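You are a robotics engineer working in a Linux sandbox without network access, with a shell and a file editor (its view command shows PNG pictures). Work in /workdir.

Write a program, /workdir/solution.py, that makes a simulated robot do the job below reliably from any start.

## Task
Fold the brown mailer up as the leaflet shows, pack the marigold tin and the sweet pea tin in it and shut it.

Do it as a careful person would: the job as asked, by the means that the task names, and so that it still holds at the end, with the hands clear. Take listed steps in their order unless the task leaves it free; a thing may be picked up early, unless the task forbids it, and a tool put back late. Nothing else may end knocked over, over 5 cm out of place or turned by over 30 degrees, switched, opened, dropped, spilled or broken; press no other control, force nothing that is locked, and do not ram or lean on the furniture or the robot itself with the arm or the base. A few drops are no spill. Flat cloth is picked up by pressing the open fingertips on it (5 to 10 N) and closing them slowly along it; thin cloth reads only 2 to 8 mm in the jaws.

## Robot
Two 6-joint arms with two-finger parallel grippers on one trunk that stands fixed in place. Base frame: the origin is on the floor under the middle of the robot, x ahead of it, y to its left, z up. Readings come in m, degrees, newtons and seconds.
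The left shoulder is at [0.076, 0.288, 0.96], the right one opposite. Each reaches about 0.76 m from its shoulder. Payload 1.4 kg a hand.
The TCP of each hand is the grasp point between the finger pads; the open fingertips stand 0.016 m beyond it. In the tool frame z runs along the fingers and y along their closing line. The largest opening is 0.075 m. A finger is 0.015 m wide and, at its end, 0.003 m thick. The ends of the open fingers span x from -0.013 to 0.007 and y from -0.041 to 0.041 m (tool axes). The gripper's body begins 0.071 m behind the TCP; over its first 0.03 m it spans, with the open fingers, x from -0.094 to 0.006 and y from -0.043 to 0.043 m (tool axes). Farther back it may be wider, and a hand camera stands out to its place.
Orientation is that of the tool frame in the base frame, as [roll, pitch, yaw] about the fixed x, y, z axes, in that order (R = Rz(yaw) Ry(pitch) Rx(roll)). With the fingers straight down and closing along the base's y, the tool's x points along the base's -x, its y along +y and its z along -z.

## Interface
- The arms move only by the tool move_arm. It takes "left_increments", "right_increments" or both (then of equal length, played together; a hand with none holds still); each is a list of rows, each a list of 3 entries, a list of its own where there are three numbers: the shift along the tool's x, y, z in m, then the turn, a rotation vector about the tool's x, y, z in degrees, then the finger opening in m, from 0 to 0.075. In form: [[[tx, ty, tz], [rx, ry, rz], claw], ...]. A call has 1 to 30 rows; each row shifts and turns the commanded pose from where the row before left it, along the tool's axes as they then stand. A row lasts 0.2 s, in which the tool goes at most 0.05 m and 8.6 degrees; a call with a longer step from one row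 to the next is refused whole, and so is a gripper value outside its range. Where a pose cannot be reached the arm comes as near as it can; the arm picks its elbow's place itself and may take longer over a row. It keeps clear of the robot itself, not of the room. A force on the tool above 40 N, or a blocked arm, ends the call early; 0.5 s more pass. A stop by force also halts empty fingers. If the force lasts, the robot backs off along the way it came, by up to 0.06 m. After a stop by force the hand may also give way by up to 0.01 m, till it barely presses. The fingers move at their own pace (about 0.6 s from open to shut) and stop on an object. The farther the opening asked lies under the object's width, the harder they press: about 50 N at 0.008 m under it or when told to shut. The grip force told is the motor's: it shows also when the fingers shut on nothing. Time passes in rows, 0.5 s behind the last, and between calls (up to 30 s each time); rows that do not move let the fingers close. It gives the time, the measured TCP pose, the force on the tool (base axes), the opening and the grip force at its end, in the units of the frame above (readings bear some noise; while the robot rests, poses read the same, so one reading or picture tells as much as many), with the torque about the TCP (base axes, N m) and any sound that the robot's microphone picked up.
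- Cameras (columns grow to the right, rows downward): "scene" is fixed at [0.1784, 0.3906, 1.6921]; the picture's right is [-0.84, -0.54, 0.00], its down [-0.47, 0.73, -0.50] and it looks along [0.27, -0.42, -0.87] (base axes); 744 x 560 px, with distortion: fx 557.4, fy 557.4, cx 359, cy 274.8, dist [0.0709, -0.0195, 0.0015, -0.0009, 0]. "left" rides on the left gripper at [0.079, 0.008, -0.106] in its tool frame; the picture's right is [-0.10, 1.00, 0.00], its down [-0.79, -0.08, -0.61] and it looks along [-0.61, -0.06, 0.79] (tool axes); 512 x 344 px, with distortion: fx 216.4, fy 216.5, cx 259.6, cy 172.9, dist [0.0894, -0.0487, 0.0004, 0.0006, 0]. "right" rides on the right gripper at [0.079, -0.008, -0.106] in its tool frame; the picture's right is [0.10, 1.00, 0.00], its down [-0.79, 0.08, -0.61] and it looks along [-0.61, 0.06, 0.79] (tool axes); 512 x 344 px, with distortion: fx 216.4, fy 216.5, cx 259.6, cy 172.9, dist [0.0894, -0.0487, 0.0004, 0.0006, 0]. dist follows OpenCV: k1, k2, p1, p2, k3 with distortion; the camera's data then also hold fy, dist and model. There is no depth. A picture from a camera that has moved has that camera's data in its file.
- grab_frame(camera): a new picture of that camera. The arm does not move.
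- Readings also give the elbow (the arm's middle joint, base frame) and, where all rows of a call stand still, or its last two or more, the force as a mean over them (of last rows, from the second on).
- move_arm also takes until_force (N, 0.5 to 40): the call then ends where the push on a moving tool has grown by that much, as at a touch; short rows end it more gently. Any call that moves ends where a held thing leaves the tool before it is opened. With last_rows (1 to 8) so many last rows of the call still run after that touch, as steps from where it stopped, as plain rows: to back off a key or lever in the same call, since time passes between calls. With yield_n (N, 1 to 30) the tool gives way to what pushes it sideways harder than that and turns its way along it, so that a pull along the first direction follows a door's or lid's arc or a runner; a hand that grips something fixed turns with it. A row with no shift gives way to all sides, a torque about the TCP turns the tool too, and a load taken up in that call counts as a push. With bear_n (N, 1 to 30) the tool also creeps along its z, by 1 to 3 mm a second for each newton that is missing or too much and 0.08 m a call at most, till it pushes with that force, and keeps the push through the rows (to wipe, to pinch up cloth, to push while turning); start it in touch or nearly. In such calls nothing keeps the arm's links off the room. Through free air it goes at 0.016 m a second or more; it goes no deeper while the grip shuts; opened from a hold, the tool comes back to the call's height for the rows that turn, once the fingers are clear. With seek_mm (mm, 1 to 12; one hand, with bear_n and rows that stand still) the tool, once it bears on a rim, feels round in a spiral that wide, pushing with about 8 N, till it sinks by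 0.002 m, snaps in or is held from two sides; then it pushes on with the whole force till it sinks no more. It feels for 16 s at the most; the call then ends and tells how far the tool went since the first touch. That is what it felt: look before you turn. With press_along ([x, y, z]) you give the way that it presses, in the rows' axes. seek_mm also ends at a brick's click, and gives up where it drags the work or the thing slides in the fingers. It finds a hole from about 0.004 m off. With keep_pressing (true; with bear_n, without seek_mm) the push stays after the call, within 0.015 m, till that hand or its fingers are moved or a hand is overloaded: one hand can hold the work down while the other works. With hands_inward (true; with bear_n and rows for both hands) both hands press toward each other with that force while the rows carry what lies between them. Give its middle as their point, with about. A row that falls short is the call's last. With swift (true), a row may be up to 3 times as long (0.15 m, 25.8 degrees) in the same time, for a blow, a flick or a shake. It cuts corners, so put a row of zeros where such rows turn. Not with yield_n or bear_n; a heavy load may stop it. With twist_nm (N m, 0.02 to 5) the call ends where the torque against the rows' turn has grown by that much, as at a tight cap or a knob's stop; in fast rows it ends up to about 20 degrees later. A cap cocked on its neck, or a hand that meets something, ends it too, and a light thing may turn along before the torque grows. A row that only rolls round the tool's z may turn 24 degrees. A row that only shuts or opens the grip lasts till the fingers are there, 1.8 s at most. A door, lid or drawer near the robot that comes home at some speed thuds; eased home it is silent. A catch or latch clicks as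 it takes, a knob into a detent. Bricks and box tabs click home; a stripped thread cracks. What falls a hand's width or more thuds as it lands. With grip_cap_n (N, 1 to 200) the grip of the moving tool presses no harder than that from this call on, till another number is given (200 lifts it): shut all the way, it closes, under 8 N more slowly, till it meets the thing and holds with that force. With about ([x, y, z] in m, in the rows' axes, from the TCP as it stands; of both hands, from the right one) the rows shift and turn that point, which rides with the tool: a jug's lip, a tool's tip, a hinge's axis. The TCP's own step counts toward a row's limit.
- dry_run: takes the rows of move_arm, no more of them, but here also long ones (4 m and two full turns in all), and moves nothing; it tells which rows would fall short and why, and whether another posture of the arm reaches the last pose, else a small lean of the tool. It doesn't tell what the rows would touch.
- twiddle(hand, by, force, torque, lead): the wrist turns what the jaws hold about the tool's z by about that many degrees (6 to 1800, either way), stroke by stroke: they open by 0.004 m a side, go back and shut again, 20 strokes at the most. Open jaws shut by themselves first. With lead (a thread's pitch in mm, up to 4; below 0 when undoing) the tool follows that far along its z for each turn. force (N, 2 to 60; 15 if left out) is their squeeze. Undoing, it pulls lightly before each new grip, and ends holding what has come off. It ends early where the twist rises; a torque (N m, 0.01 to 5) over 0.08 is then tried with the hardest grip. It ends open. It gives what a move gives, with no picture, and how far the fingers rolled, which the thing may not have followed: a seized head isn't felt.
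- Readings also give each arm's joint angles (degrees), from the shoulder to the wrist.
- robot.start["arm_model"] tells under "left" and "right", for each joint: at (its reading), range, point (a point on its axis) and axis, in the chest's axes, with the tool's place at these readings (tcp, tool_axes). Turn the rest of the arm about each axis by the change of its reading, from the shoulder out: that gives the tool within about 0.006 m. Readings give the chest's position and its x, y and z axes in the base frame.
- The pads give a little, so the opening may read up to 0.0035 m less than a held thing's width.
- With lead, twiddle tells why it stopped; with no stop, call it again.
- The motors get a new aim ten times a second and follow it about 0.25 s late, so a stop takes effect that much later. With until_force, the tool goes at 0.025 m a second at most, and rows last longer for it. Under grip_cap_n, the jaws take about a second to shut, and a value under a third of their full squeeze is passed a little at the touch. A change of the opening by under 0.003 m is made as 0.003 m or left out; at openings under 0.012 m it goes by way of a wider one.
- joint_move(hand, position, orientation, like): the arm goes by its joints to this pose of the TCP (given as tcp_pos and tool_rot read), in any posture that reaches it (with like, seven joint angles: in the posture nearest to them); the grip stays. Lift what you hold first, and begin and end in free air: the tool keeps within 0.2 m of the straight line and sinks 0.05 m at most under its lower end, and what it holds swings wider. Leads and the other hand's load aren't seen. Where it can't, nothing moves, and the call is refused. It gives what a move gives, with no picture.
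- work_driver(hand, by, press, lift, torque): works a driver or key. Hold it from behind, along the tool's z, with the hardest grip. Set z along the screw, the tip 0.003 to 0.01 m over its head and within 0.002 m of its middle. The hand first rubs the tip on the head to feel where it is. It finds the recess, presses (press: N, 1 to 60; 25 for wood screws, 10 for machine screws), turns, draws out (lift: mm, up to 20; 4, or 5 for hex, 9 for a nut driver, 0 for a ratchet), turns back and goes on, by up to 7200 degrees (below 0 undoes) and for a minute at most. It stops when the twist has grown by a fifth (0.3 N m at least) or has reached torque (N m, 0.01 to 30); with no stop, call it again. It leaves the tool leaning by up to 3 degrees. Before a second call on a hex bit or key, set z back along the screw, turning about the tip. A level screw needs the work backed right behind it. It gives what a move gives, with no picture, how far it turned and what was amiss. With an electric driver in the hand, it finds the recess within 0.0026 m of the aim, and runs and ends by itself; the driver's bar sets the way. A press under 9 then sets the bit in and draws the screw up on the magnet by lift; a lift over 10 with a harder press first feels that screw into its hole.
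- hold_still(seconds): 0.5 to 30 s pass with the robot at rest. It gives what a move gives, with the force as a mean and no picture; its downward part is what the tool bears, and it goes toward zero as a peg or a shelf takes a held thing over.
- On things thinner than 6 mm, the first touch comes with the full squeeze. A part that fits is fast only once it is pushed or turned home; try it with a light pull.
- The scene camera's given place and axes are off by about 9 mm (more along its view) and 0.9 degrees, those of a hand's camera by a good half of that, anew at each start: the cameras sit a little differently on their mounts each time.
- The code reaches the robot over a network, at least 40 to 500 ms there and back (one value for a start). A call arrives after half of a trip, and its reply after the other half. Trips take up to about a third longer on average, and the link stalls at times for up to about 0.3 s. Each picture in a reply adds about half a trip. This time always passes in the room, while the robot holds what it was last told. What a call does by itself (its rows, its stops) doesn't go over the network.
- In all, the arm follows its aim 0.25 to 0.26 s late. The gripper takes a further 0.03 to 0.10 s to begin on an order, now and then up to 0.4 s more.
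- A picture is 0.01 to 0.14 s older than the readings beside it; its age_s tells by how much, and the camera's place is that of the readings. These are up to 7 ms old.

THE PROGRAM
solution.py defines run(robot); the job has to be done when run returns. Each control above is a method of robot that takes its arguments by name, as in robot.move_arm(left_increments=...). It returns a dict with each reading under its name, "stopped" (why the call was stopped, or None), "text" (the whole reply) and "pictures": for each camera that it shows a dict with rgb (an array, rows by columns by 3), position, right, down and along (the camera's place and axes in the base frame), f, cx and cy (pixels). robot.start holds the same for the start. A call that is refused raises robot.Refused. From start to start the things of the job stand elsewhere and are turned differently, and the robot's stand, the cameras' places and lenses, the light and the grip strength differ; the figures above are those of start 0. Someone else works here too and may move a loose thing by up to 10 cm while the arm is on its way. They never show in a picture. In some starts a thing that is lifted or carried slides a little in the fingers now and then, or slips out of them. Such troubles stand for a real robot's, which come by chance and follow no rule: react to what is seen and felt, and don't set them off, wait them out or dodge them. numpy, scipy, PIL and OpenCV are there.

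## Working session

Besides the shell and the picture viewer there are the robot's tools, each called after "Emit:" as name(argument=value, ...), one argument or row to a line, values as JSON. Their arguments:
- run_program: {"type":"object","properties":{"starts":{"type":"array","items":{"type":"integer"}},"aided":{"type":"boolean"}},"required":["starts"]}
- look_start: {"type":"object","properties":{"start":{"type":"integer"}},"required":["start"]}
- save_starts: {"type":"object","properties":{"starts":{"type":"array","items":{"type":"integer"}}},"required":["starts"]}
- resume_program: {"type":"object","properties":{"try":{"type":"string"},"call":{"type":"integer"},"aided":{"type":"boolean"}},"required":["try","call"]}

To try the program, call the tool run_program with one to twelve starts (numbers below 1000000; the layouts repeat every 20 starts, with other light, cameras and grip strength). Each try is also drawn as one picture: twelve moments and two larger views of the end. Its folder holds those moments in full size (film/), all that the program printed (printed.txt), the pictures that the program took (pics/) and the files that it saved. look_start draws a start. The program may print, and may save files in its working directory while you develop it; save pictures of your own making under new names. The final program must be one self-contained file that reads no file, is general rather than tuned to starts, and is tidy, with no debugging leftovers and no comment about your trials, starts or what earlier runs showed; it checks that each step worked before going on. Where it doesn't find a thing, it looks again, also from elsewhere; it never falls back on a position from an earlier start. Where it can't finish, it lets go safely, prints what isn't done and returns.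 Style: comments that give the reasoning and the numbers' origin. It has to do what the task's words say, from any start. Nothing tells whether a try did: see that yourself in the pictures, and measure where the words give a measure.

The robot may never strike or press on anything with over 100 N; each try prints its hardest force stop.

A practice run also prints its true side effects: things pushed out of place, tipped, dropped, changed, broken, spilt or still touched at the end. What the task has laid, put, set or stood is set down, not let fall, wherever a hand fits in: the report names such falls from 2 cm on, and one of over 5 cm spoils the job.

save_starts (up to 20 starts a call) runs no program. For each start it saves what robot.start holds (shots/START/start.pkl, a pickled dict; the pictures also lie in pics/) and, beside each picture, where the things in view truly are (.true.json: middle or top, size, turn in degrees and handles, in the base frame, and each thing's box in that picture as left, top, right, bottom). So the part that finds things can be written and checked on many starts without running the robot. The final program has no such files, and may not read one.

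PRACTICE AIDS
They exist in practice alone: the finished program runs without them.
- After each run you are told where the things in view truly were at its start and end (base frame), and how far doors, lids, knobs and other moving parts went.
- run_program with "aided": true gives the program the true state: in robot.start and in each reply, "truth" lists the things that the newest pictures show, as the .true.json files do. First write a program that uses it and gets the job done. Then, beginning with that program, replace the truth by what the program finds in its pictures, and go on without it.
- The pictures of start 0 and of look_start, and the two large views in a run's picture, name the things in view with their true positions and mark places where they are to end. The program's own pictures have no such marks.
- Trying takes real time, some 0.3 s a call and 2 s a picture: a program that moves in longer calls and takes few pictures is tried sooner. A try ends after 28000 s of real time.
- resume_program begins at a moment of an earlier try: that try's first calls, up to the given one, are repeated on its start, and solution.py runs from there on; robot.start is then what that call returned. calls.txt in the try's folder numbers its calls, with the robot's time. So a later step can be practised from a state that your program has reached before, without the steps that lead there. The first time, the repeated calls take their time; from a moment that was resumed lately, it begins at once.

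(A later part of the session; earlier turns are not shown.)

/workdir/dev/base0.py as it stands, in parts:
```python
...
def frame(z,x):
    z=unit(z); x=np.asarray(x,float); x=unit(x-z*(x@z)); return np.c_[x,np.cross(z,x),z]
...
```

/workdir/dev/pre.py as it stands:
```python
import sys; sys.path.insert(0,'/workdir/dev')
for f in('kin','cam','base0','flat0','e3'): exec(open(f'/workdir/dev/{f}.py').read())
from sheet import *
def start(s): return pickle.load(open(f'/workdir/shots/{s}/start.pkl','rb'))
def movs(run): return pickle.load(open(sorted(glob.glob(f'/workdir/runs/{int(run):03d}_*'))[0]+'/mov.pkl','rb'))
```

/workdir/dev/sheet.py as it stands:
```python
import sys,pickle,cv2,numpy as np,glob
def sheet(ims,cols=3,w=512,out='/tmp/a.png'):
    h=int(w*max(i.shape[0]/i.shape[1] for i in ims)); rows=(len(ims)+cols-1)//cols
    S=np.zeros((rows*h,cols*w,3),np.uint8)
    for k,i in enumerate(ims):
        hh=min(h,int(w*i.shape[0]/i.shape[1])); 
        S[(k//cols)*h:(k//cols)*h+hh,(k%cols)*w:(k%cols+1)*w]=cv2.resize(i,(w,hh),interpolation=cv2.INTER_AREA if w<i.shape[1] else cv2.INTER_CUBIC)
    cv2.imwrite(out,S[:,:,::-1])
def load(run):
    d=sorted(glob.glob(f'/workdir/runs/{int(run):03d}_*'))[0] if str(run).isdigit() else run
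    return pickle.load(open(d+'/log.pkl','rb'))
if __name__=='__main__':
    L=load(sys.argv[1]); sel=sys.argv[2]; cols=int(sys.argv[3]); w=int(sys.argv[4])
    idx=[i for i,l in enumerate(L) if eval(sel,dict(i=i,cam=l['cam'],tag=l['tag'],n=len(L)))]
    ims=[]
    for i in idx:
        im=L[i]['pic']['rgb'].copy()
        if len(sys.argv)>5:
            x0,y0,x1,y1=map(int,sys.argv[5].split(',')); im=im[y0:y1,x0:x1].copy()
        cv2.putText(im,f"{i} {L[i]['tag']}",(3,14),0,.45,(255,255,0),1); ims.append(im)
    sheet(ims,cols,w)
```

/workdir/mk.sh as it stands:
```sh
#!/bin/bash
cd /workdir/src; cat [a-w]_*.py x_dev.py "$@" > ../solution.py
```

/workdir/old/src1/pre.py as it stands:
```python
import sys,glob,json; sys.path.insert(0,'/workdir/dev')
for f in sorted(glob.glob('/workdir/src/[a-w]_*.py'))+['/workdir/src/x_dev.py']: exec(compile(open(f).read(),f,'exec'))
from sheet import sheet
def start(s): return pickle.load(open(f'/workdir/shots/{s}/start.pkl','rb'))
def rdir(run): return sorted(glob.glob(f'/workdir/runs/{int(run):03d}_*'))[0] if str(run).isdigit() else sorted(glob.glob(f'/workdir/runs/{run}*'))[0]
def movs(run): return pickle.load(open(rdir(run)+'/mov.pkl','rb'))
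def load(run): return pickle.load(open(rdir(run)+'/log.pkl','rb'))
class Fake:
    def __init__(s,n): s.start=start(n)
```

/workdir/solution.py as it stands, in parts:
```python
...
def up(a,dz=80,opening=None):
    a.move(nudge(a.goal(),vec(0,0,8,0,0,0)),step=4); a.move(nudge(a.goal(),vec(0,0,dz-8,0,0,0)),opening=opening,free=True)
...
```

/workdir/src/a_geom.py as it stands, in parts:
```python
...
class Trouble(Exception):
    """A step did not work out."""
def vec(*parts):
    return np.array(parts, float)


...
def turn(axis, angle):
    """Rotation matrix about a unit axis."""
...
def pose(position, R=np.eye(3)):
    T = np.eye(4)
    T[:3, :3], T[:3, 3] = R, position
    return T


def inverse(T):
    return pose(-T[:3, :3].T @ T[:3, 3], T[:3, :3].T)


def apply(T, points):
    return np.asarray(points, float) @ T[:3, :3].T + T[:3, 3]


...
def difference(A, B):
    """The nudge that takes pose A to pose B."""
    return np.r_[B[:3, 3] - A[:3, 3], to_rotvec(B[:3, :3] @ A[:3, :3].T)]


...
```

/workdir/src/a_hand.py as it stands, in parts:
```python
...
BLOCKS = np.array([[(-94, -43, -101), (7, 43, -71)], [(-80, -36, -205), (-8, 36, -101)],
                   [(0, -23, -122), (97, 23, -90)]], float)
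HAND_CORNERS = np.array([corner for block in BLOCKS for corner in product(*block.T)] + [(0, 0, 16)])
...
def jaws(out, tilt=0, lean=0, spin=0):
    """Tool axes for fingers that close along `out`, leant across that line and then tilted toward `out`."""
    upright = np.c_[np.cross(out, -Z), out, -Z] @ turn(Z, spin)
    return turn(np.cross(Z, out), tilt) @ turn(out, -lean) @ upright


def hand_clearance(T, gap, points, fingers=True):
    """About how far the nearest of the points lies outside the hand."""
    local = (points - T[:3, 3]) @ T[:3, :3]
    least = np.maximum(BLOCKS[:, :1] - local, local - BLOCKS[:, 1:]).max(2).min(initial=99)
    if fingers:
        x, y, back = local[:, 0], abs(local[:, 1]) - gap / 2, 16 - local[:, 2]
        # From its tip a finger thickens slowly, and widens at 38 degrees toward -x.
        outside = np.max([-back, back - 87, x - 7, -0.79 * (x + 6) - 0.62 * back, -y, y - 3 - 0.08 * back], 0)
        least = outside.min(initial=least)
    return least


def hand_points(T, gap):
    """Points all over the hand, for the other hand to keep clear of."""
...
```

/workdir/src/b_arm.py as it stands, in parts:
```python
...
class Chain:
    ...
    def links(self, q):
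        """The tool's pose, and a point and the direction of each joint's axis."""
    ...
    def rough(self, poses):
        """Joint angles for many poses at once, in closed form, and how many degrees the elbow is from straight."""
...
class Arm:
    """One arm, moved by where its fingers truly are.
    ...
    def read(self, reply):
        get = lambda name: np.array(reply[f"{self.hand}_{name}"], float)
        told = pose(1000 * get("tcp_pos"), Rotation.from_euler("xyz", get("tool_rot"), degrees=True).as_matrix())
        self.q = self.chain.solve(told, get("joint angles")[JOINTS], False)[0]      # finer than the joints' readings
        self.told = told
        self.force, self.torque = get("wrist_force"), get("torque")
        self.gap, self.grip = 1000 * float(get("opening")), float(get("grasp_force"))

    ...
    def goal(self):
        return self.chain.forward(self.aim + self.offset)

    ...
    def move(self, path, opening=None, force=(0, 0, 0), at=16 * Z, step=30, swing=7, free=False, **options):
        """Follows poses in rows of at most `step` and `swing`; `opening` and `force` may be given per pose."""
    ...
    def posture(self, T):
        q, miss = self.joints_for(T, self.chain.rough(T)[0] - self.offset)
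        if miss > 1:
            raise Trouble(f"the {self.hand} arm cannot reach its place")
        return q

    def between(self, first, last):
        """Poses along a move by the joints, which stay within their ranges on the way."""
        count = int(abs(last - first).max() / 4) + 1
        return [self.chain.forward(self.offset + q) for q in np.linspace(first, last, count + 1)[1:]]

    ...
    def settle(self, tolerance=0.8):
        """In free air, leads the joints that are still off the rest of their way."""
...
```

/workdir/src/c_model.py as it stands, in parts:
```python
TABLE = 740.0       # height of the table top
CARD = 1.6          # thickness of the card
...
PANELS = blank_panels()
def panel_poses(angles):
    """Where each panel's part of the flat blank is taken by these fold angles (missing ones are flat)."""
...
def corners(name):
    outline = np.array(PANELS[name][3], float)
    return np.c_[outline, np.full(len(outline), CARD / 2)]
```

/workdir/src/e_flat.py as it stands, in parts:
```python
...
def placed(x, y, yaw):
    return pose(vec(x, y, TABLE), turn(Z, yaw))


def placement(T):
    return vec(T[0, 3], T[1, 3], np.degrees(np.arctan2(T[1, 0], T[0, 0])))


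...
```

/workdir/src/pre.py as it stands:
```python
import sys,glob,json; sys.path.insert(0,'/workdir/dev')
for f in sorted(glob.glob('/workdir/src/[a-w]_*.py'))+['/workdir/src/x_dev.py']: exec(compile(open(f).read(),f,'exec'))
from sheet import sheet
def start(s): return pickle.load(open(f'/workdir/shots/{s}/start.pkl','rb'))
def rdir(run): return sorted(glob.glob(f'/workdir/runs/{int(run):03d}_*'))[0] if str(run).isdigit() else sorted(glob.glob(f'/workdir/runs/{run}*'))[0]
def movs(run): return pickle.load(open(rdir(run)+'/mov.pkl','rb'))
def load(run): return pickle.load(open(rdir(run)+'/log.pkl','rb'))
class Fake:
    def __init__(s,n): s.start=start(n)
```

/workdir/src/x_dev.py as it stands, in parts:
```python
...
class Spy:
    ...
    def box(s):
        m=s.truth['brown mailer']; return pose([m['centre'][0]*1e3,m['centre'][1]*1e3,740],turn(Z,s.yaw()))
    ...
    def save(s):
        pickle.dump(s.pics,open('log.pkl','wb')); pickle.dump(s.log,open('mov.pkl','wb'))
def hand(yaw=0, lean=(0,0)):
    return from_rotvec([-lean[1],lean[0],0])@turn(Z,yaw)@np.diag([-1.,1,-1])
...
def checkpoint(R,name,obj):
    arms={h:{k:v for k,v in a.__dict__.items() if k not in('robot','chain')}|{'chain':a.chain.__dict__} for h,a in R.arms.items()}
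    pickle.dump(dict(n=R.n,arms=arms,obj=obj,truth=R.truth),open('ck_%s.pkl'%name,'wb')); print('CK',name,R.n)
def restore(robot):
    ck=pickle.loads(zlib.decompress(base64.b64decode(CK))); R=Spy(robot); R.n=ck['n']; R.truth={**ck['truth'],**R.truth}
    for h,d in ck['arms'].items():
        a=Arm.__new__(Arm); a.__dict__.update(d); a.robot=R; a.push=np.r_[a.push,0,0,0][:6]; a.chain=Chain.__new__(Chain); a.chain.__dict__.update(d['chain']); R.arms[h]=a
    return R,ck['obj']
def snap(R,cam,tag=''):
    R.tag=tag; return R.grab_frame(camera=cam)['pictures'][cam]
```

```bash
cd /workdir; python3 - <<'E'
s=open('src/a_hand.py').read()
s=s.replace('''def hand_clearance(T, gap, points, fingers=True):
    """About how far the nearest of the points lies outside the hand."""
    local = (points - T[:3, 3]) @ T[:3, :3]
    least = np.maximum(BLOCKS[:, :1] - local, local - BLOCKS[:, 1:]).max(2).min(initial=99)
    if fingers:
        x, y, back = local[:, 0], abs(local[:, 1]) - gap / 2, 16 - local[:, 2]
        # From its tip a finger thickens slowly, and widens at 38 degrees toward -x.
        outside = np.max([-back, back - 87, x - 7, -0.79 * (x + 6) - 0.62 * back, -y, y - 3 - 0.08 * back], 0)
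        least = outside.min(initial=least)
    return least
''','''def hand_clearance(T, gap, points):
    """About how far the points stay from the hand. Fingers are placed more surely, so they get 6 mm for free."""
    local = (points - T[:3, 3]) @ T[:3, :3]
    local = local[abs(local[:, 1]) < 80]
    blocks = np.maximum(BLOCKS[:, :1] - local, local - BLOCKS[:, 1:]).max(2)
    x, y, back = local[:, 0], abs(local[:, 1]) - gap / 2, 16 - local[:, 2]
    # From its tip a finger thickens slowly, and widens at 38 degrees toward -x.
    fingers = np.max([-back, back - 87, x - 7, -0.79 * (x + 6) - 0.62 * back, -y, y - 3 - 0.08 * back], 0)
    fingers = np.where(fingers > 0, fingers + 6, fingers - 3)
    return min(blocks.min(initial=37), fingers.min(initial=37))
''')
open('src/a_hand.py','w').write(s)
s=open('src/c_model.py').read()
s+='''def panel_grid(name, pitch=6):
    """Points along a panel's rim and all over it."""
    rim = corners(name)
    edges = [np.linspace(a, b, int(np.linalg.norm(b - a) / pitch) + 1, endpoint=False)
             for a, b in zip(rim, np.roll(rim, -1, 0))]
    inside = [(u, v, CARD / 2) for u, v in product(*(np.arange(min(c) + 4, max(c), 1.5 * pitch) for c in rim.T[:2]))
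              if cv2.pointPolygonTest(rim[:, :2].astype(np.float32), (u, v), False) > 0]
    return np.vstack(edges + [np.reshape(inside, (-1, 3))])


GRIDS = {name: panel_grid(name) for name in PANELS}


def card_points(angles):
    return np.vstack([apply(T, GRIDS[name]) for name, T in panel_poses(angles).items()])


def on_panel(name, angles, u, v, off=0):
    """A point `off` the panel's outer face, and the way in which a push there folds it."""
    T = panel_poses(angles)[name]
    return apply(T, (u, v, -off)), T[:3, 2]


'''
open('src/c_model.py','w').write(s)
E
cat > src/f_plan.py <<'E'
class Key:
    """A moment of a stroke, in the box's frame: the middle between the fingertips and how the hand is swung
    about it, the opening, the force to exert, the fold angles by then, and whether the tips touch anything."""

    def __init__(self, point, swing=np.eye(3), gap=0, force=(0, 0, 0), angles=None, touching=True):
        self.frame, self.gap, self.force = pose(point, swing), gap, vec(*force)
        self.angles, self.touching = angles or {}, touching


def grasp(R, shift=(0, 0, 0)):
    """The tool's pose in a key's frame, set so that the lowest corner of the 10 x 5 mm tips is on its level."""
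    return pose(shift + (5 * abs(R[2, 0]) + 2.3 * abs(R[2, 1])) * Z - 16 * R[:, 2], R)


def leanings(out, leans, cost=0.15, shifts=((0, 0, 0),)):
    """Grasps that close along `out`, each with its cost: the less it leans, the better."""
    return [(grasp(jaws(out, 0, lean, spin), shift), cost * abs(lean) + 0.03 * np.linalg.norm(shift))
            for lean in leans for spin in (0, 180) for shift in shifts]


def pointings(tilts, shifts=((0, 0, 0),), cost=0.1):
    """Grasps for shut fingers that only press, and so may come from any side."""
    return [(grasp(jaws(turn(Z, way) @ X, tilt, 0, spin), shift), cost * tilt + 0.03 * np.linalg.norm(shift))
            for tilt in tilts for way in range(0, 360, 15) for spin in range(0, 360, 45) for shift in shifts]


def thinned(points, pitch=5):
    return points[np.unique(np.round(points / pitch) @ vec(1, 1e3, 1e6), return_index=True)[1]]


class Stroke:
    """What a hand does in one step: named runs of keys, and the grasps that might do for them."""

    def __init__(self, grasps, **runs):
        self.grasps, self.costs = np.array([G for G, _ in grasps]), np.array([cost for _, cost in grasps])
        self.runs = runs
        self.keys = [key for run in runs.values() for key in run]
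        self.checked = [key for run in runs.values() for key in run[::-1][::3]] + self.keys[:1]

    def slack(self, arm, box):
        """For each grasp, the least slack on the way. The roll must not jump from one end of its range to the other."""
        poses = box @ np.array([key.frame for key in self.keys[::2]]) @ self.grasps[:, None]
        jump = abs(np.diff(arm.chain.rough(poses)[0][..., 5], axis=1)).max(1, initial=0)
        return np.where(jump > 120, -99, arm.slack(poses).min(1))

    def options(self, arm, box, angles, things):
        """The grasps that reach and keep clear, best first, as (merit, grasp); `things` are in the box's frame."""
        slack = self.slack(arm, box)
        merits, found = np.minimum(slack, 12) - self.costs, []
        near = []
        for key in self.checked:
            points = np.vstack([card_points({**angles, **key.angles}), things])
            points = points[points[:, 2] > 4]       # what lies flat counts as table
            tips = [apply(key.frame @ self.grasps[0], (0, side * key.gap / 2, 16)) for side in (-1, 1)]
            near.append((points, key))
        for k in np.argsort(-merits):
            if slack[k] < 1:
                continue
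            if len(found) >= 3 and merits[k] < found[2][0]:
                break
            least = 12
            for points, key in near:
                T = key.frame @ self.grasps[k]
                if key.touching:
                    tips = apply(T, [(0, side * key.gap / 2, 16) for side in (-1, 1)])
                    points = points[np.linalg.norm(points[:, None] - tips, axis=2).min(1) > 17]
                least = min(least, hand_clearance(T, key.gap, points), apply(T, HAND_CORNERS[:-1])[:, 2].min())
                if least < 3:
                    break
            else:
                found = sorted(found + [(merits[k] - (12 - least), self.grasps[k])], key=lambda f: -f[0])
        return found[:3]

    def swept(self, G, angles):
        """All that the hand and the card pass through."""
        return thinned(np.vstack([part for key in self.checked for part in
                                  (hand_points(key.frame @ G, key.gap), card_points({**angles, **key.angles}))]))


E
cat > src/g_strokes.py <<'E'
FRONT, BACK = -Y, Y


def side_of(name):
    return 1 if name.startswith("right") else -1


def tilted(out, tilt):
    return turn(np.cross(Z, out), tilt)


def blend(table, count):
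    """Rows of numbers filled in evenly, `count` steps from each given row to the next."""
    table = np.array(table, float)
    return [row for a, b in zip(table, table[1:]) for row in np.linspace(a, b, count + 1)[1:]]


def prise_stroke(name, edge, out, length):
    """Starts a flap that lies flat. One fingertip presses the card at the crease, the other stands on the table
    and is shut against the flap's edge; then the hand rolls about the crease and friction carries the edge up."""
    shut, press = length - 2, 14 * -Z
    bias = tilted(out, 2.6 - np.degrees(CARD / shut))       # the outer tip lands first: it has only 1.6 mm to bear on

    def key(gap, reach, swing, height=CARD, **more):
        pivot = edge + (reach - gap - FINGER) * out + height * Z
        return Key(pivot + swing @ out * (gap / 2 + FINGER), swing, gap, **more)

    wide, push = shut + 18, 0.7 * press - 2 * out
    rolls = [key(shut, 0, tilted(out, -a), force=push, angles={name: a}) for a in np.arange(4, 33, 4)]
    return Stroke(leanings(out, range(-30, 31, 6), 0.3),
                  above=[key(wide, 6, bias, 45, touching=False)], near=[key(wide, 6, bias, 10)],
                  land=[key(wide, 6, bias, force=press)],
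                  shut=[key(gap, max(0, 6 - wide + gap), bias, force=press) for gap in np.linspace(wide, shut, 6)[1:]],
                  start=rolls[:2], lift=rolls[2:],
                  free=[key(wide, 18, tilted(out, -32), force=0.3 * press, angles={name: 12})],
                  away=[key(wide, 18, tilted(out, -t), h, angles={name: 12}) for t, h in ((32, 12), (15, 50))])


def hold_stroke(spot, shifts):
    """Shut fingertips press the floor on the table, hard enough for some 7 N of friction."""
    above = [Key(spot + 75 * Z, touching=False)]
    return Stroke(pointings(range(10, 56, 9), shifts), above=above, near=[Key(spot + 10 * Z)],
                  press=[Key(spot + CARD * Z, force=-14 * Z)], away=[Key(spot + 10 * Z)] + above)


def wedge_runs(edge, out):
    """Shut fingers, laid low, slide under an edge that has been prised up."""
    key = lambda reach, height, **more: Key(edge + reach * out + (height + 2.4) * Z, tilted(out, WEDGE), **more)
    return dict(above=[key(16, 45, touching=False)], near=[key(12, 8), key(7, 0.5)], under=[key(-5, 0.5)])


def wall_key(name, out, along, radius, angle, tilt, pushing=True, **others):
    """A fingertip on the outer face of the front or back wall."""
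    angles = {name: angle, **others}
    point, way = on_panel(name, angles, along, out[1] * (53.5 + radius), FINGER)
    # The crease takes about 50 N mm to start and twice that when folded right over; past 140 degrees
    # the flat ears meet the side flaps and have to be bent back as well.
    torque = 45 + 0.35 * angle + 6 * max(angle - 138, 0)
    return Key(point, tilted(out, tilt), force=pushing * way * torque / radius, angles=angles)


def overfold_runs(name, out, along, first, others=lambda angle: {}):
    """Card springs back by up to 66 degrees, so a wall that is to stand has to go to about 150."""
    key = lambda angle, pushing: wall_key(name, out, along, 41, angle, 50, pushing, **others(angle))
    stands = {name: 84, **others(84)}
    clear = vec(along, 0, 0) + 90 * out
    return dict(over=[key(a, True) for a in np.linspace(first, 154, 12)],
                back=[key(a, False) for a in np.linspace(145, 60, 9)],
                away=[Key(clear + h * Z, tilted(out, 50), angles=stands, touching=False) for h in (40, 70)])


def front_stroke():
    along = 25      # beside the notch
    rise = [wall_key("front", FRONT, along, *row) for row in blend([(47, 5, WEDGE), (46, 35, WEDGE), (42, 65, 50)], 4)]
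    return Stroke(leanings(FRONT, range(-30, 31, 10)), **wedge_runs(vec(along, -105.4, 0), FRONT), rise=rise,
                  **overfold_runs("front", FRONT, along, 72))


def back_stroke():
    """The back wall has no free edge. So the fingertip lifts the tuck's edge, and slides down under lid and
    wall as these get steep enough to make room for the hand."""
    rise = []
    for v, back, lid, tuck in blend([(252, 0, 0, 12), (250, 16, 15, 15), (200, 24, 22, 12), (155, 46, 21, 12),
                                     (97, 66, 8, 12)], 5):
        angles = dict(back=back, lid=lid, tuck=tuck)
        point, way = on_panel("tuck" if v > 209.8 else "lid" if v > 105.4 else "back", angles, 0, v, FINGER)
        rise.append(Key(point, tilted(BACK, WEDGE), force=way * (60 + 0.35 * back) / (v - 53.5), angles=angles))
    # In the end the lid comes to lie on the hand that holds the floor, and is bent back there.
    lid = lambda angle: dict(lid=np.clip(118 - angle, -34, 6))
    return Stroke(leanings(BACK, range(-30, 31, 10)), **wedge_runs(vec(0, 257, 0), BACK), rise=rise,
                  **overfold_runs("back", BACK, 0, 72, lid))


def ear_stroke(name, angles):
    """A fingertip sweeps the ear round its upright crease, low down, where it hardly tips the wall."""
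    side, wall = side_of(name), -1 if "front" in name else 1

    def key(radius, angle, now=None, torque=0, height=20, **more):
        point, way = on_panel(name, {**angles, name: angle}, side * (83.4 + radius), wall * (53.5 + height), 5)
        return Key(point, force=way * torque / radius, angles={name: angle if now is None else now}, **more)

    rest = angles.get(name, 0)
    return Stroke(pointings(range(15, 56, 8)),
                  above=[key(75, rest - 12, rest, height=75, touching=False)],
                  near=[key(r, rest - 18, rest, touching=False) for r in (70, 38)],
                  over=[key(36, a, torque=15 + 0.15 * a) for a in np.linspace(rest, 150, 15)],
                  back=[key(36, a, max(a, 75)) for a in np.linspace(135, 50, 7)],
                  away=[key(55, 45, 75, height=h, touching=False) for h in (30, 75)])


def side_stroke(side):
    """One fingertip rolls the whole side flap up and over the ears. On the way the jaws open, so that the other
    finger comes down outside the wall; shutting them then presses the inner wall home against the outer one."""
    names = [f"{side} {part}" for part in ("outer", "top", "inner")]
    out = side_of(side) * X

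    def key(radius, outer, top, inner, tilt, gap):
        angles, swing = dict(zip(names, (outer, top, inner))), tilted(out, tilt)
        point, way = on_panel(names[2], angles, out[0] * (142.7 + radius), 0, 1.2)
        if gap < 0:     # the outer finger lies on the wall
            gap = 87.5 - point @ out - FINGER / 2
        force = way * (35 + 0.25 * inner) / radius
        angles[names[0]] = min(outer, 90)
        return Key(point + swing @ out * (gap + FINGER) / 2, swing, gap, force, angles)

    rise = [key(*row) for row in blend([(45, 0, 0, 12, WEDGE, 0), (44, 25, 6, 17, WEDGE, 0), (42, 60, 16, 26, 45, 0),
                                        (38, 95, 32, 38, 20, 0)], 5)]
    over = [key(*row) for row in blend([(38, 95, 32, 38, 20, 0), (35, 95, 45, 45, 0, 65), (33, 93, 70, 65, 0, 50)], 4)]
    home = [key(32, 90, top, inner, 0, -1) for top, inner in blend([(70, 65), (90, 90)], 5)]
    done = dict.fromkeys(names, 90)
    free = [Key(83.3 * out + h * Z, gap=30, angles=done, touching=h < 50) for h in (22, 75)]
    return Stroke(leanings(out, range(-48, 49, 6), 0.1, [(0, v, 0) for v in (-20, -10, 0, 10, 20)]),
                  **wedge_runs(193 * out, out), rise=rise, over=over, home=home, free=free[:1], away=free[1:])


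def carry_stroke(name, spot, out, way):
    """The jaws take a wall by its faces and slide the box along `way`, a list of its poses in its present frame."""
    keys = [Key(apply(T, spot + 3 * Z), T[:3, :3], touching=True) for T in way]
    end = way[-1]
    stroke = Stroke(leanings(out, range(-30, 31, 10)), above=[Key(spot + 55 * Z, gap=40, touching=False)],
                    near=[Key(spot, gap=40)], shut=[Key(spot)], slide=keys, down=[Key(apply(end, spot), end[:3, :3])],
                    free=[Key(apply(end, spot), end[:3, :3], 30)], away=[Key(apply(end, spot + 55 * Z), end[:3, :3], 30)])
    stroke.checked = stroke.keys[:2]
    return stroke


E
sed -i 's/^BEAM = 135 .*/&\nFINGER = 2.3    # thickness of a fingertip\nWEDGE = 55      # the lowest tilt at which the hand'"'"'s body still clears the table/' src/a_hand.py
sed -i '/tips = \[apply(key.frame @ self.grasps\[0\]/d' src/f_plan.py
cat > src/h_bench.py <<'E'
class Grip:
    """A stroke as one arm plays it, with the grasp that was chosen."""

    def __init__(self, bench, arm, stroke, G):
        self.bench, self.arm, self.stroke = bench, arm, stroke
        self.G = G @ pose(-arm.extra * Z)

    def poses(self, keys):
        return [self.bench.box @ key.frame @ self.G for key in keys]

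    def come(self):
        first = self.stroke.keys[0]
        self.bench.travel(self.arm, self.poses([first])[0], first.gap)

    def play(self, run, step=7, swing=5, **options):
        keys = self.stroke.runs[run]
        self.arm.move(self.poses(keys), [key.gap for key in keys], [self.bench.box[:3, :3] @ key.force for key in keys],
                      step=step, swing=swing, **options)

    def tip(self):
        """Where the middle between the fingertips has got to, in the box's frame."""
        return (inverse(self.bench.box) @ self.arm.pose() @ inverse(self.G))[:3, 3]

    def lag(self, run):
        return self.stroke.runs[run][-1].frame[:3, 3] - self.tip()


class Bench:
    """The two arms and what is known of the table; moves the hands about without knocking anything."""

    def __init__(self, robot):
        self.robot = robot
        self.arms = {hand: Arm(robot, hand) for hand in ("left", "right")}
        self.box, self.angles = None, {}
        self.things = np.zeros((0, 3))      # points on whatever else stands on the table

    def other(self, arm):
        return self.arms["right" if arm.hand == "left" else "left"]

    def rest_pose(self, arm):
        return pose(vec(290, 440 * -arm.chain.sense, TABLE + 210), jaws(Y))

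    def travel(self, arm, T, gap=None):
        """Through free air, straight by the joints or by the shortest detour over the table that keeps clear."""
        other, gap = self.other(arm), arm.opening if gap is None else gap
        points = np.vstack([self.things, hand_points(other.pose(), other.gap)] +
                           ([] if self.box is None else [apply(self.box, card_points(self.angles))]))
        first, last = arm.aim, arm.posture(T)
        room = lambda T, gap: min(hand_clearance(T, gap, points), apply(T, HAND_CORNERS)[:, 2].min() - TABLE)
        need = min(20, room(arm.goal(), gap) - 3, room(T, gap) - 3)
        clear = lambda a, b: all(room(P, gap) > need and arm.slack(P) > -3 for P in arm.between(a, b))
        lifts = [vec(0, -a, b, c, 0, 0) for a in (0, 12, 24, 36) for b, c in ((0, 0), (-15, 15), (15, 0))]
        bound = lambda q: np.clip(q, *(arm.chain.limits + [3, -3]).T)
        rest = arm.posture(self.rest_pose(arm))
        ways = [[first, bound(first + a), *via, bound(last + b), last] for a in lifts for b in lifts for via in ([], [rest])]
        ways.sort(key=lambda way: abs(np.diff(way, axis=0) * vec(1, 1, 1, 0.5, 0.5, 0.2)).sum())
        known = {}
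        for way in ways:
            legs = [(a, b) for a, b in zip(way, way[1:]) if abs(a - b).max() > 0.01]
            for a, b in legs:
                key = (a.tobytes(), b.tobytes())
                known[key] = known[key] if key in known else clear(a, b)
                if not known[key]:
                    break
            else:
                arm.move([P for a, b in legs for P in arm.between(a, b)] + [T], gap, step=45, swing=8, free=True)
                return
        raise Trouble(f"there is no free way for the {arm.hand} hand")

    def park(self, arm):
        if np.linalg.norm(difference(arm.goal(), self.rest_pose(arm))) > 5:
            self.travel(arm, self.rest_pose(arm))

    def options(self, stroke, hands, box, things=()):
        things = np.vstack([apply(inverse(box), self.things), *things])
        found = [(merit, self.arms[hand], G) for hand in hands
                 for merit, G in stroke.options(self.arms[hand], box, self.angles, things)]
        return sorted(found, key=lambda option: -option[0])

    def alone(self, stroke, hands=("left", "right")):
        for _, arm, G in self.options(stroke, hands, self.box):
            self.park(self.other(arm))
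            return Grip(self, arm, stroke, G)
        raise Trouble("neither hand can get at it")

    def together(self, strokes, hand, hold):
        """Grips for one hand's strokes, and one for the other hand that stays out of the way of them all."""
        arm, grips, swept, angles = self.arms[hand], [], [], self.angles
        for stroke in strokes:
            found = self.options(stroke, [hand], self.box)
            if not found:
                raise Trouble(f"the {hand} hand cannot get at it")
            grips.append(Grip(self, arm, stroke, found[0][2]))
            swept.append(stroke.swept(found[0][2], angles))
        for _, holder, G in self.options(hold, [self.other(arm).hand], self.box, swept):
            return grips, Grip(self, holder, hold, G)
        raise Trouble("there is no room for the hand that holds the box")


E
cat > src/z1.py <<'E'
class W: pass
def mock(): return type(W.R.r).__name__=='Mock'
TN={'front':'front wall','back':'back wall','lid':'lid','tuck':'tuck flap'}
for s_ in('left','right'): TN.update({s_+' outer':s_+' outer wall',s_+' top':s_+' wall top',s_+' inner':s_+' inner wall',s_+' wing':s_+' lid wing',s_+' front ear':s_+' front ear',s_+' back ear':s_+' back ear'})
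def short(n): return ''.join(w[0] for w in n.split())
def truth(B,pics=True,**guess):
    if mock(): B.angles.update(guess); return
    if pics: snap(W.R,'scene')
    B.box=W.K@W.R.box(); B.angles={n:W.R.truth[t]['now'] for n,t in TN.items() if t in W.R.truth}
def state():
    R=W.R; return ' '.join('%s=%.0f'%(short(n),R.truth[t]['now']) for n,t in TN.items() if t in R.now and abs(R.truth[t]['now']-W.last.get(n,0))>1.5 and not W.last.update({n:R.truth[t]['now']}))
def play(g,*runs,**kw):
    for run in runs:
        g.play(run,**kw); a=g.arm; B=g.bench; d=placement(inverse(B.box)@W.K@W.R.box()); snd=[v for k,v in W.R.log[-1]['r'].items() if 'sound' in k or 'heard' in k]
        print(W.R.n,run,'lag',np.round(g.lag(run)),'g%.1f/%.0f'%(a.gap,a.grip),'F',np.round(B.box[:3,:3].T@a.force),state(),np.round(d) if abs(d).max()>1.5 else '',W.R.truth['brown mailer']['tilt'] or '',*snd)
def say(g,tag=''):
    R=g.G[:3,:3]; print(tag,g.arm.hand,'up',np.round(-R[:,2],2).tolist(),'x',np.round(R[:,0],1).tolist(),'at',np.round(apply(g.G,16*Z)))
def begin(robot):
    R,obj=restore(robot); W.R=R; W.K=obj['K']; W.last={}
    B=Bench.__new__(Bench); B.robot=R; B.arms=R.arms; B.things=np.zeros((0,3))
    for a in R.arms.values():
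        c=a.chain; T,c.upright,ax=c.links(vec(0,0,0,0,90,0)); c.sense=ax[0,2]; c.wrist=apply(inverse(T),vec(*c.upright[5,:2],c.upright[4,2]))
    B.box=W.K@R.box(); B.angles={n:R.truth[t]['now'] for n,t in TN.items() if t in R.truth}; W.last=dict(B.angles)
    return R,B,R.arms['left'],R.arms['right']
def ck(name): checkpoint(W.R,name,dict(K=W.K))
def holding(h):
    say(h,'hold'); h.come(); h.play('near',step=25,free=True); play(h,'press',step=3)
def release(h): h.play('away',step=8)
def wedging(g):
    say(g); g.come(); g.play('near',step=15,free=True); g.arm.settle(); play(g,'under',step=3)
def prise(B,name,edge,out,L,hands=('left','right')):
    g=B.alone(prise_stroke(name,vec(*edge,0),out,L),hands); say(g,name); g.come()
    g.play('near',step=20,free=True); g.arm.settle(); play(g,'land',step=3); play(g,'shut',step=5); play(g,'start','lift',swing=2.5); g.play('free'); play(g,'away',step=8); truth(B,False,**{name:12})
def carry(B,goal,hands=('left','right')):
    way=[inverse(B.box)@placed(*p) for p in np.linspace(placement(B.box),goal,16)[1:]]
    g=B.alone(carry_stroke('front',vec(25,-55,25),FRONT,way),hands); say(g,'carry'); g.come(); g.play('near',step=12,free=True)
    play(g,'shut',grip_cap_n=20); play(g,'slide','down',step=20); g.play('free',grip_cap_n=200); g.play('away',step=15)
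    if mock(): B.box=placed(*goal)
    truth(B); print(placement(B.box))
E
cat > src/t3.py <<'E'
def run(robot):
    R,B,L,Rt=begin(robot)
    try:
        (g,),h=B.together([back_stroke()],'left',hold_stroke(vec(0,0,0),[(u,v,0) for u in(-30,0,30) for v in(-15,0,15)]))
        holding(h); wedging(g); play(g,'rise'); snap(R,'scene'); play(g,'over'); snap(R,'scene'); play(g,'back','away'); truth(B,back=84,lid=-15); release(h)
        B.park(Rt); B.park(L); truth(B); print({k:round(v) for k,v in B.angles.items()}); ck('back')
        carry(B,(350,60,-90)); B.park(Rt); B.park(L); truth(B); ck('canon')
    finally: R.save()
E
./mk.sh y_ck.py z1.py t3.py; time python3 mock.py | tail -3| cut -c1-600
```

```text
[('run', "(g,),h=B.together([back_stroke()],'left',hold_stroke(vec(0,0,0),[(u,v,0) for u in(-30,0,30) for v in(-15,0,15)"), ('together', 'raise Trouble(f"the {hand} hand cannot get at it")')] Trouble('the left hand cannot get at it')
real	0m1.469s
user	0m1.488s
sys	0m0.073s
```

```bash
cd /workdir; cat > src/pre2.py <<'E'
exec(open('/workdir/src/pre.py').read()); exec(open('/workdir/src/y_ck.py').read()); exec(open('/workdir/src/z1.py').read())
class Nob:
    Refused=Exception
    def __init__(s): s.start={}
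R,B,L,Rt=begin(Nob())
def why(stroke,arm,box=None,angles=None,things=np.zeros((0,3)),n=3):
    box=B.box if box is None else box; angles=B.angles if angles is None else angles
    sl=stroke.slack(arm,box); names={id(k):'%s%d'%(r,i) for r,ks in stroke.runs.items() for i,k in enumerate(ks)}; out=[]
    for k in np.argsort(-(np.minimum(sl,12)-stroke.costs))[:400]:
        G=stroke.grasps[k]; cl=[]
        for key in stroke.checked:
            T=key.frame@G; pts=np.vstack([card_points({**angles,**key.angles}),things]); pts=pts[pts[:,2]>4]
            if key.touching: pts=pts[np.linalg.norm(pts[:,None]-apply(T,[(0,s*key.gap/2,16) for s in(-1,1)]),axis=2).min(1)>17]
            cl.append((round(hand_clearance(T,key.gap,pts)),names[id(key)])); cl.append((round(apply(T,HAND_CORNERS[:-1])[:,2].min()),'table '+names[id(key)]))
        ps=np.array([box@key.frame@G for key in stroke.keys]); s=arm.slack(ps); j=s.argmin()
        out.append((min(min(cl)[0],sl[k]),'up',np.round(-G[:3,2],2).tolist(),'x',np.round(G[:3,0],1).tolist(),'slack %.0f at %s'%(sl[k],names[id(stroke.keys[j])]),np.round(arm.chain.rough(ps[j])[0]),sorted(cl)[:3]))
    for o in sorted(out,key=lambda o:-o[0])[:n]: print(*o[1:])
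E
mv src/pre2.py src/zpre2.txt; python3 - <<'E'
exec(open('/workdir/src/zpre2.txt').read())
print(placement(B.box)); why(back_stroke(),L,n=4)
E
```

```text
[351.9 114.  -10.3]
up [-0.34, -0.0, 0.94] x [-0.9, 0.0, -0.3] slack 10 at above0 [-34.  59.  78.  72.  38. -49.] [(1, 'back8'), (9, 'rise10'), (11, 'rise13')]
up [-0.5, -0.0, 0.87] x [-0.9, 0.0, -0.5] slack 22 at rise9 [-25.  30. 120.  30.  30. -19.] [(-1, 'back8'), (7, 'rise13'), (8, 'rise16')]
up [-0.17, -0.0, 0.98] x [-1.0, 0.0, -0.2] slack -4 at above0 [-31.  66.  64.  86.  44. -52.] [(1, 'back8'), (9, 'rise10'), (11, 'rise13')]
up [-0.0, -0.0, 1.0] x [-1.0, 0.0, 0.0] slack -18 at above0 [-28.  76.  46. 100.  50. -54.] [(1, 'back8'), (9, 'rise10'), (10, 'rise13')]
```

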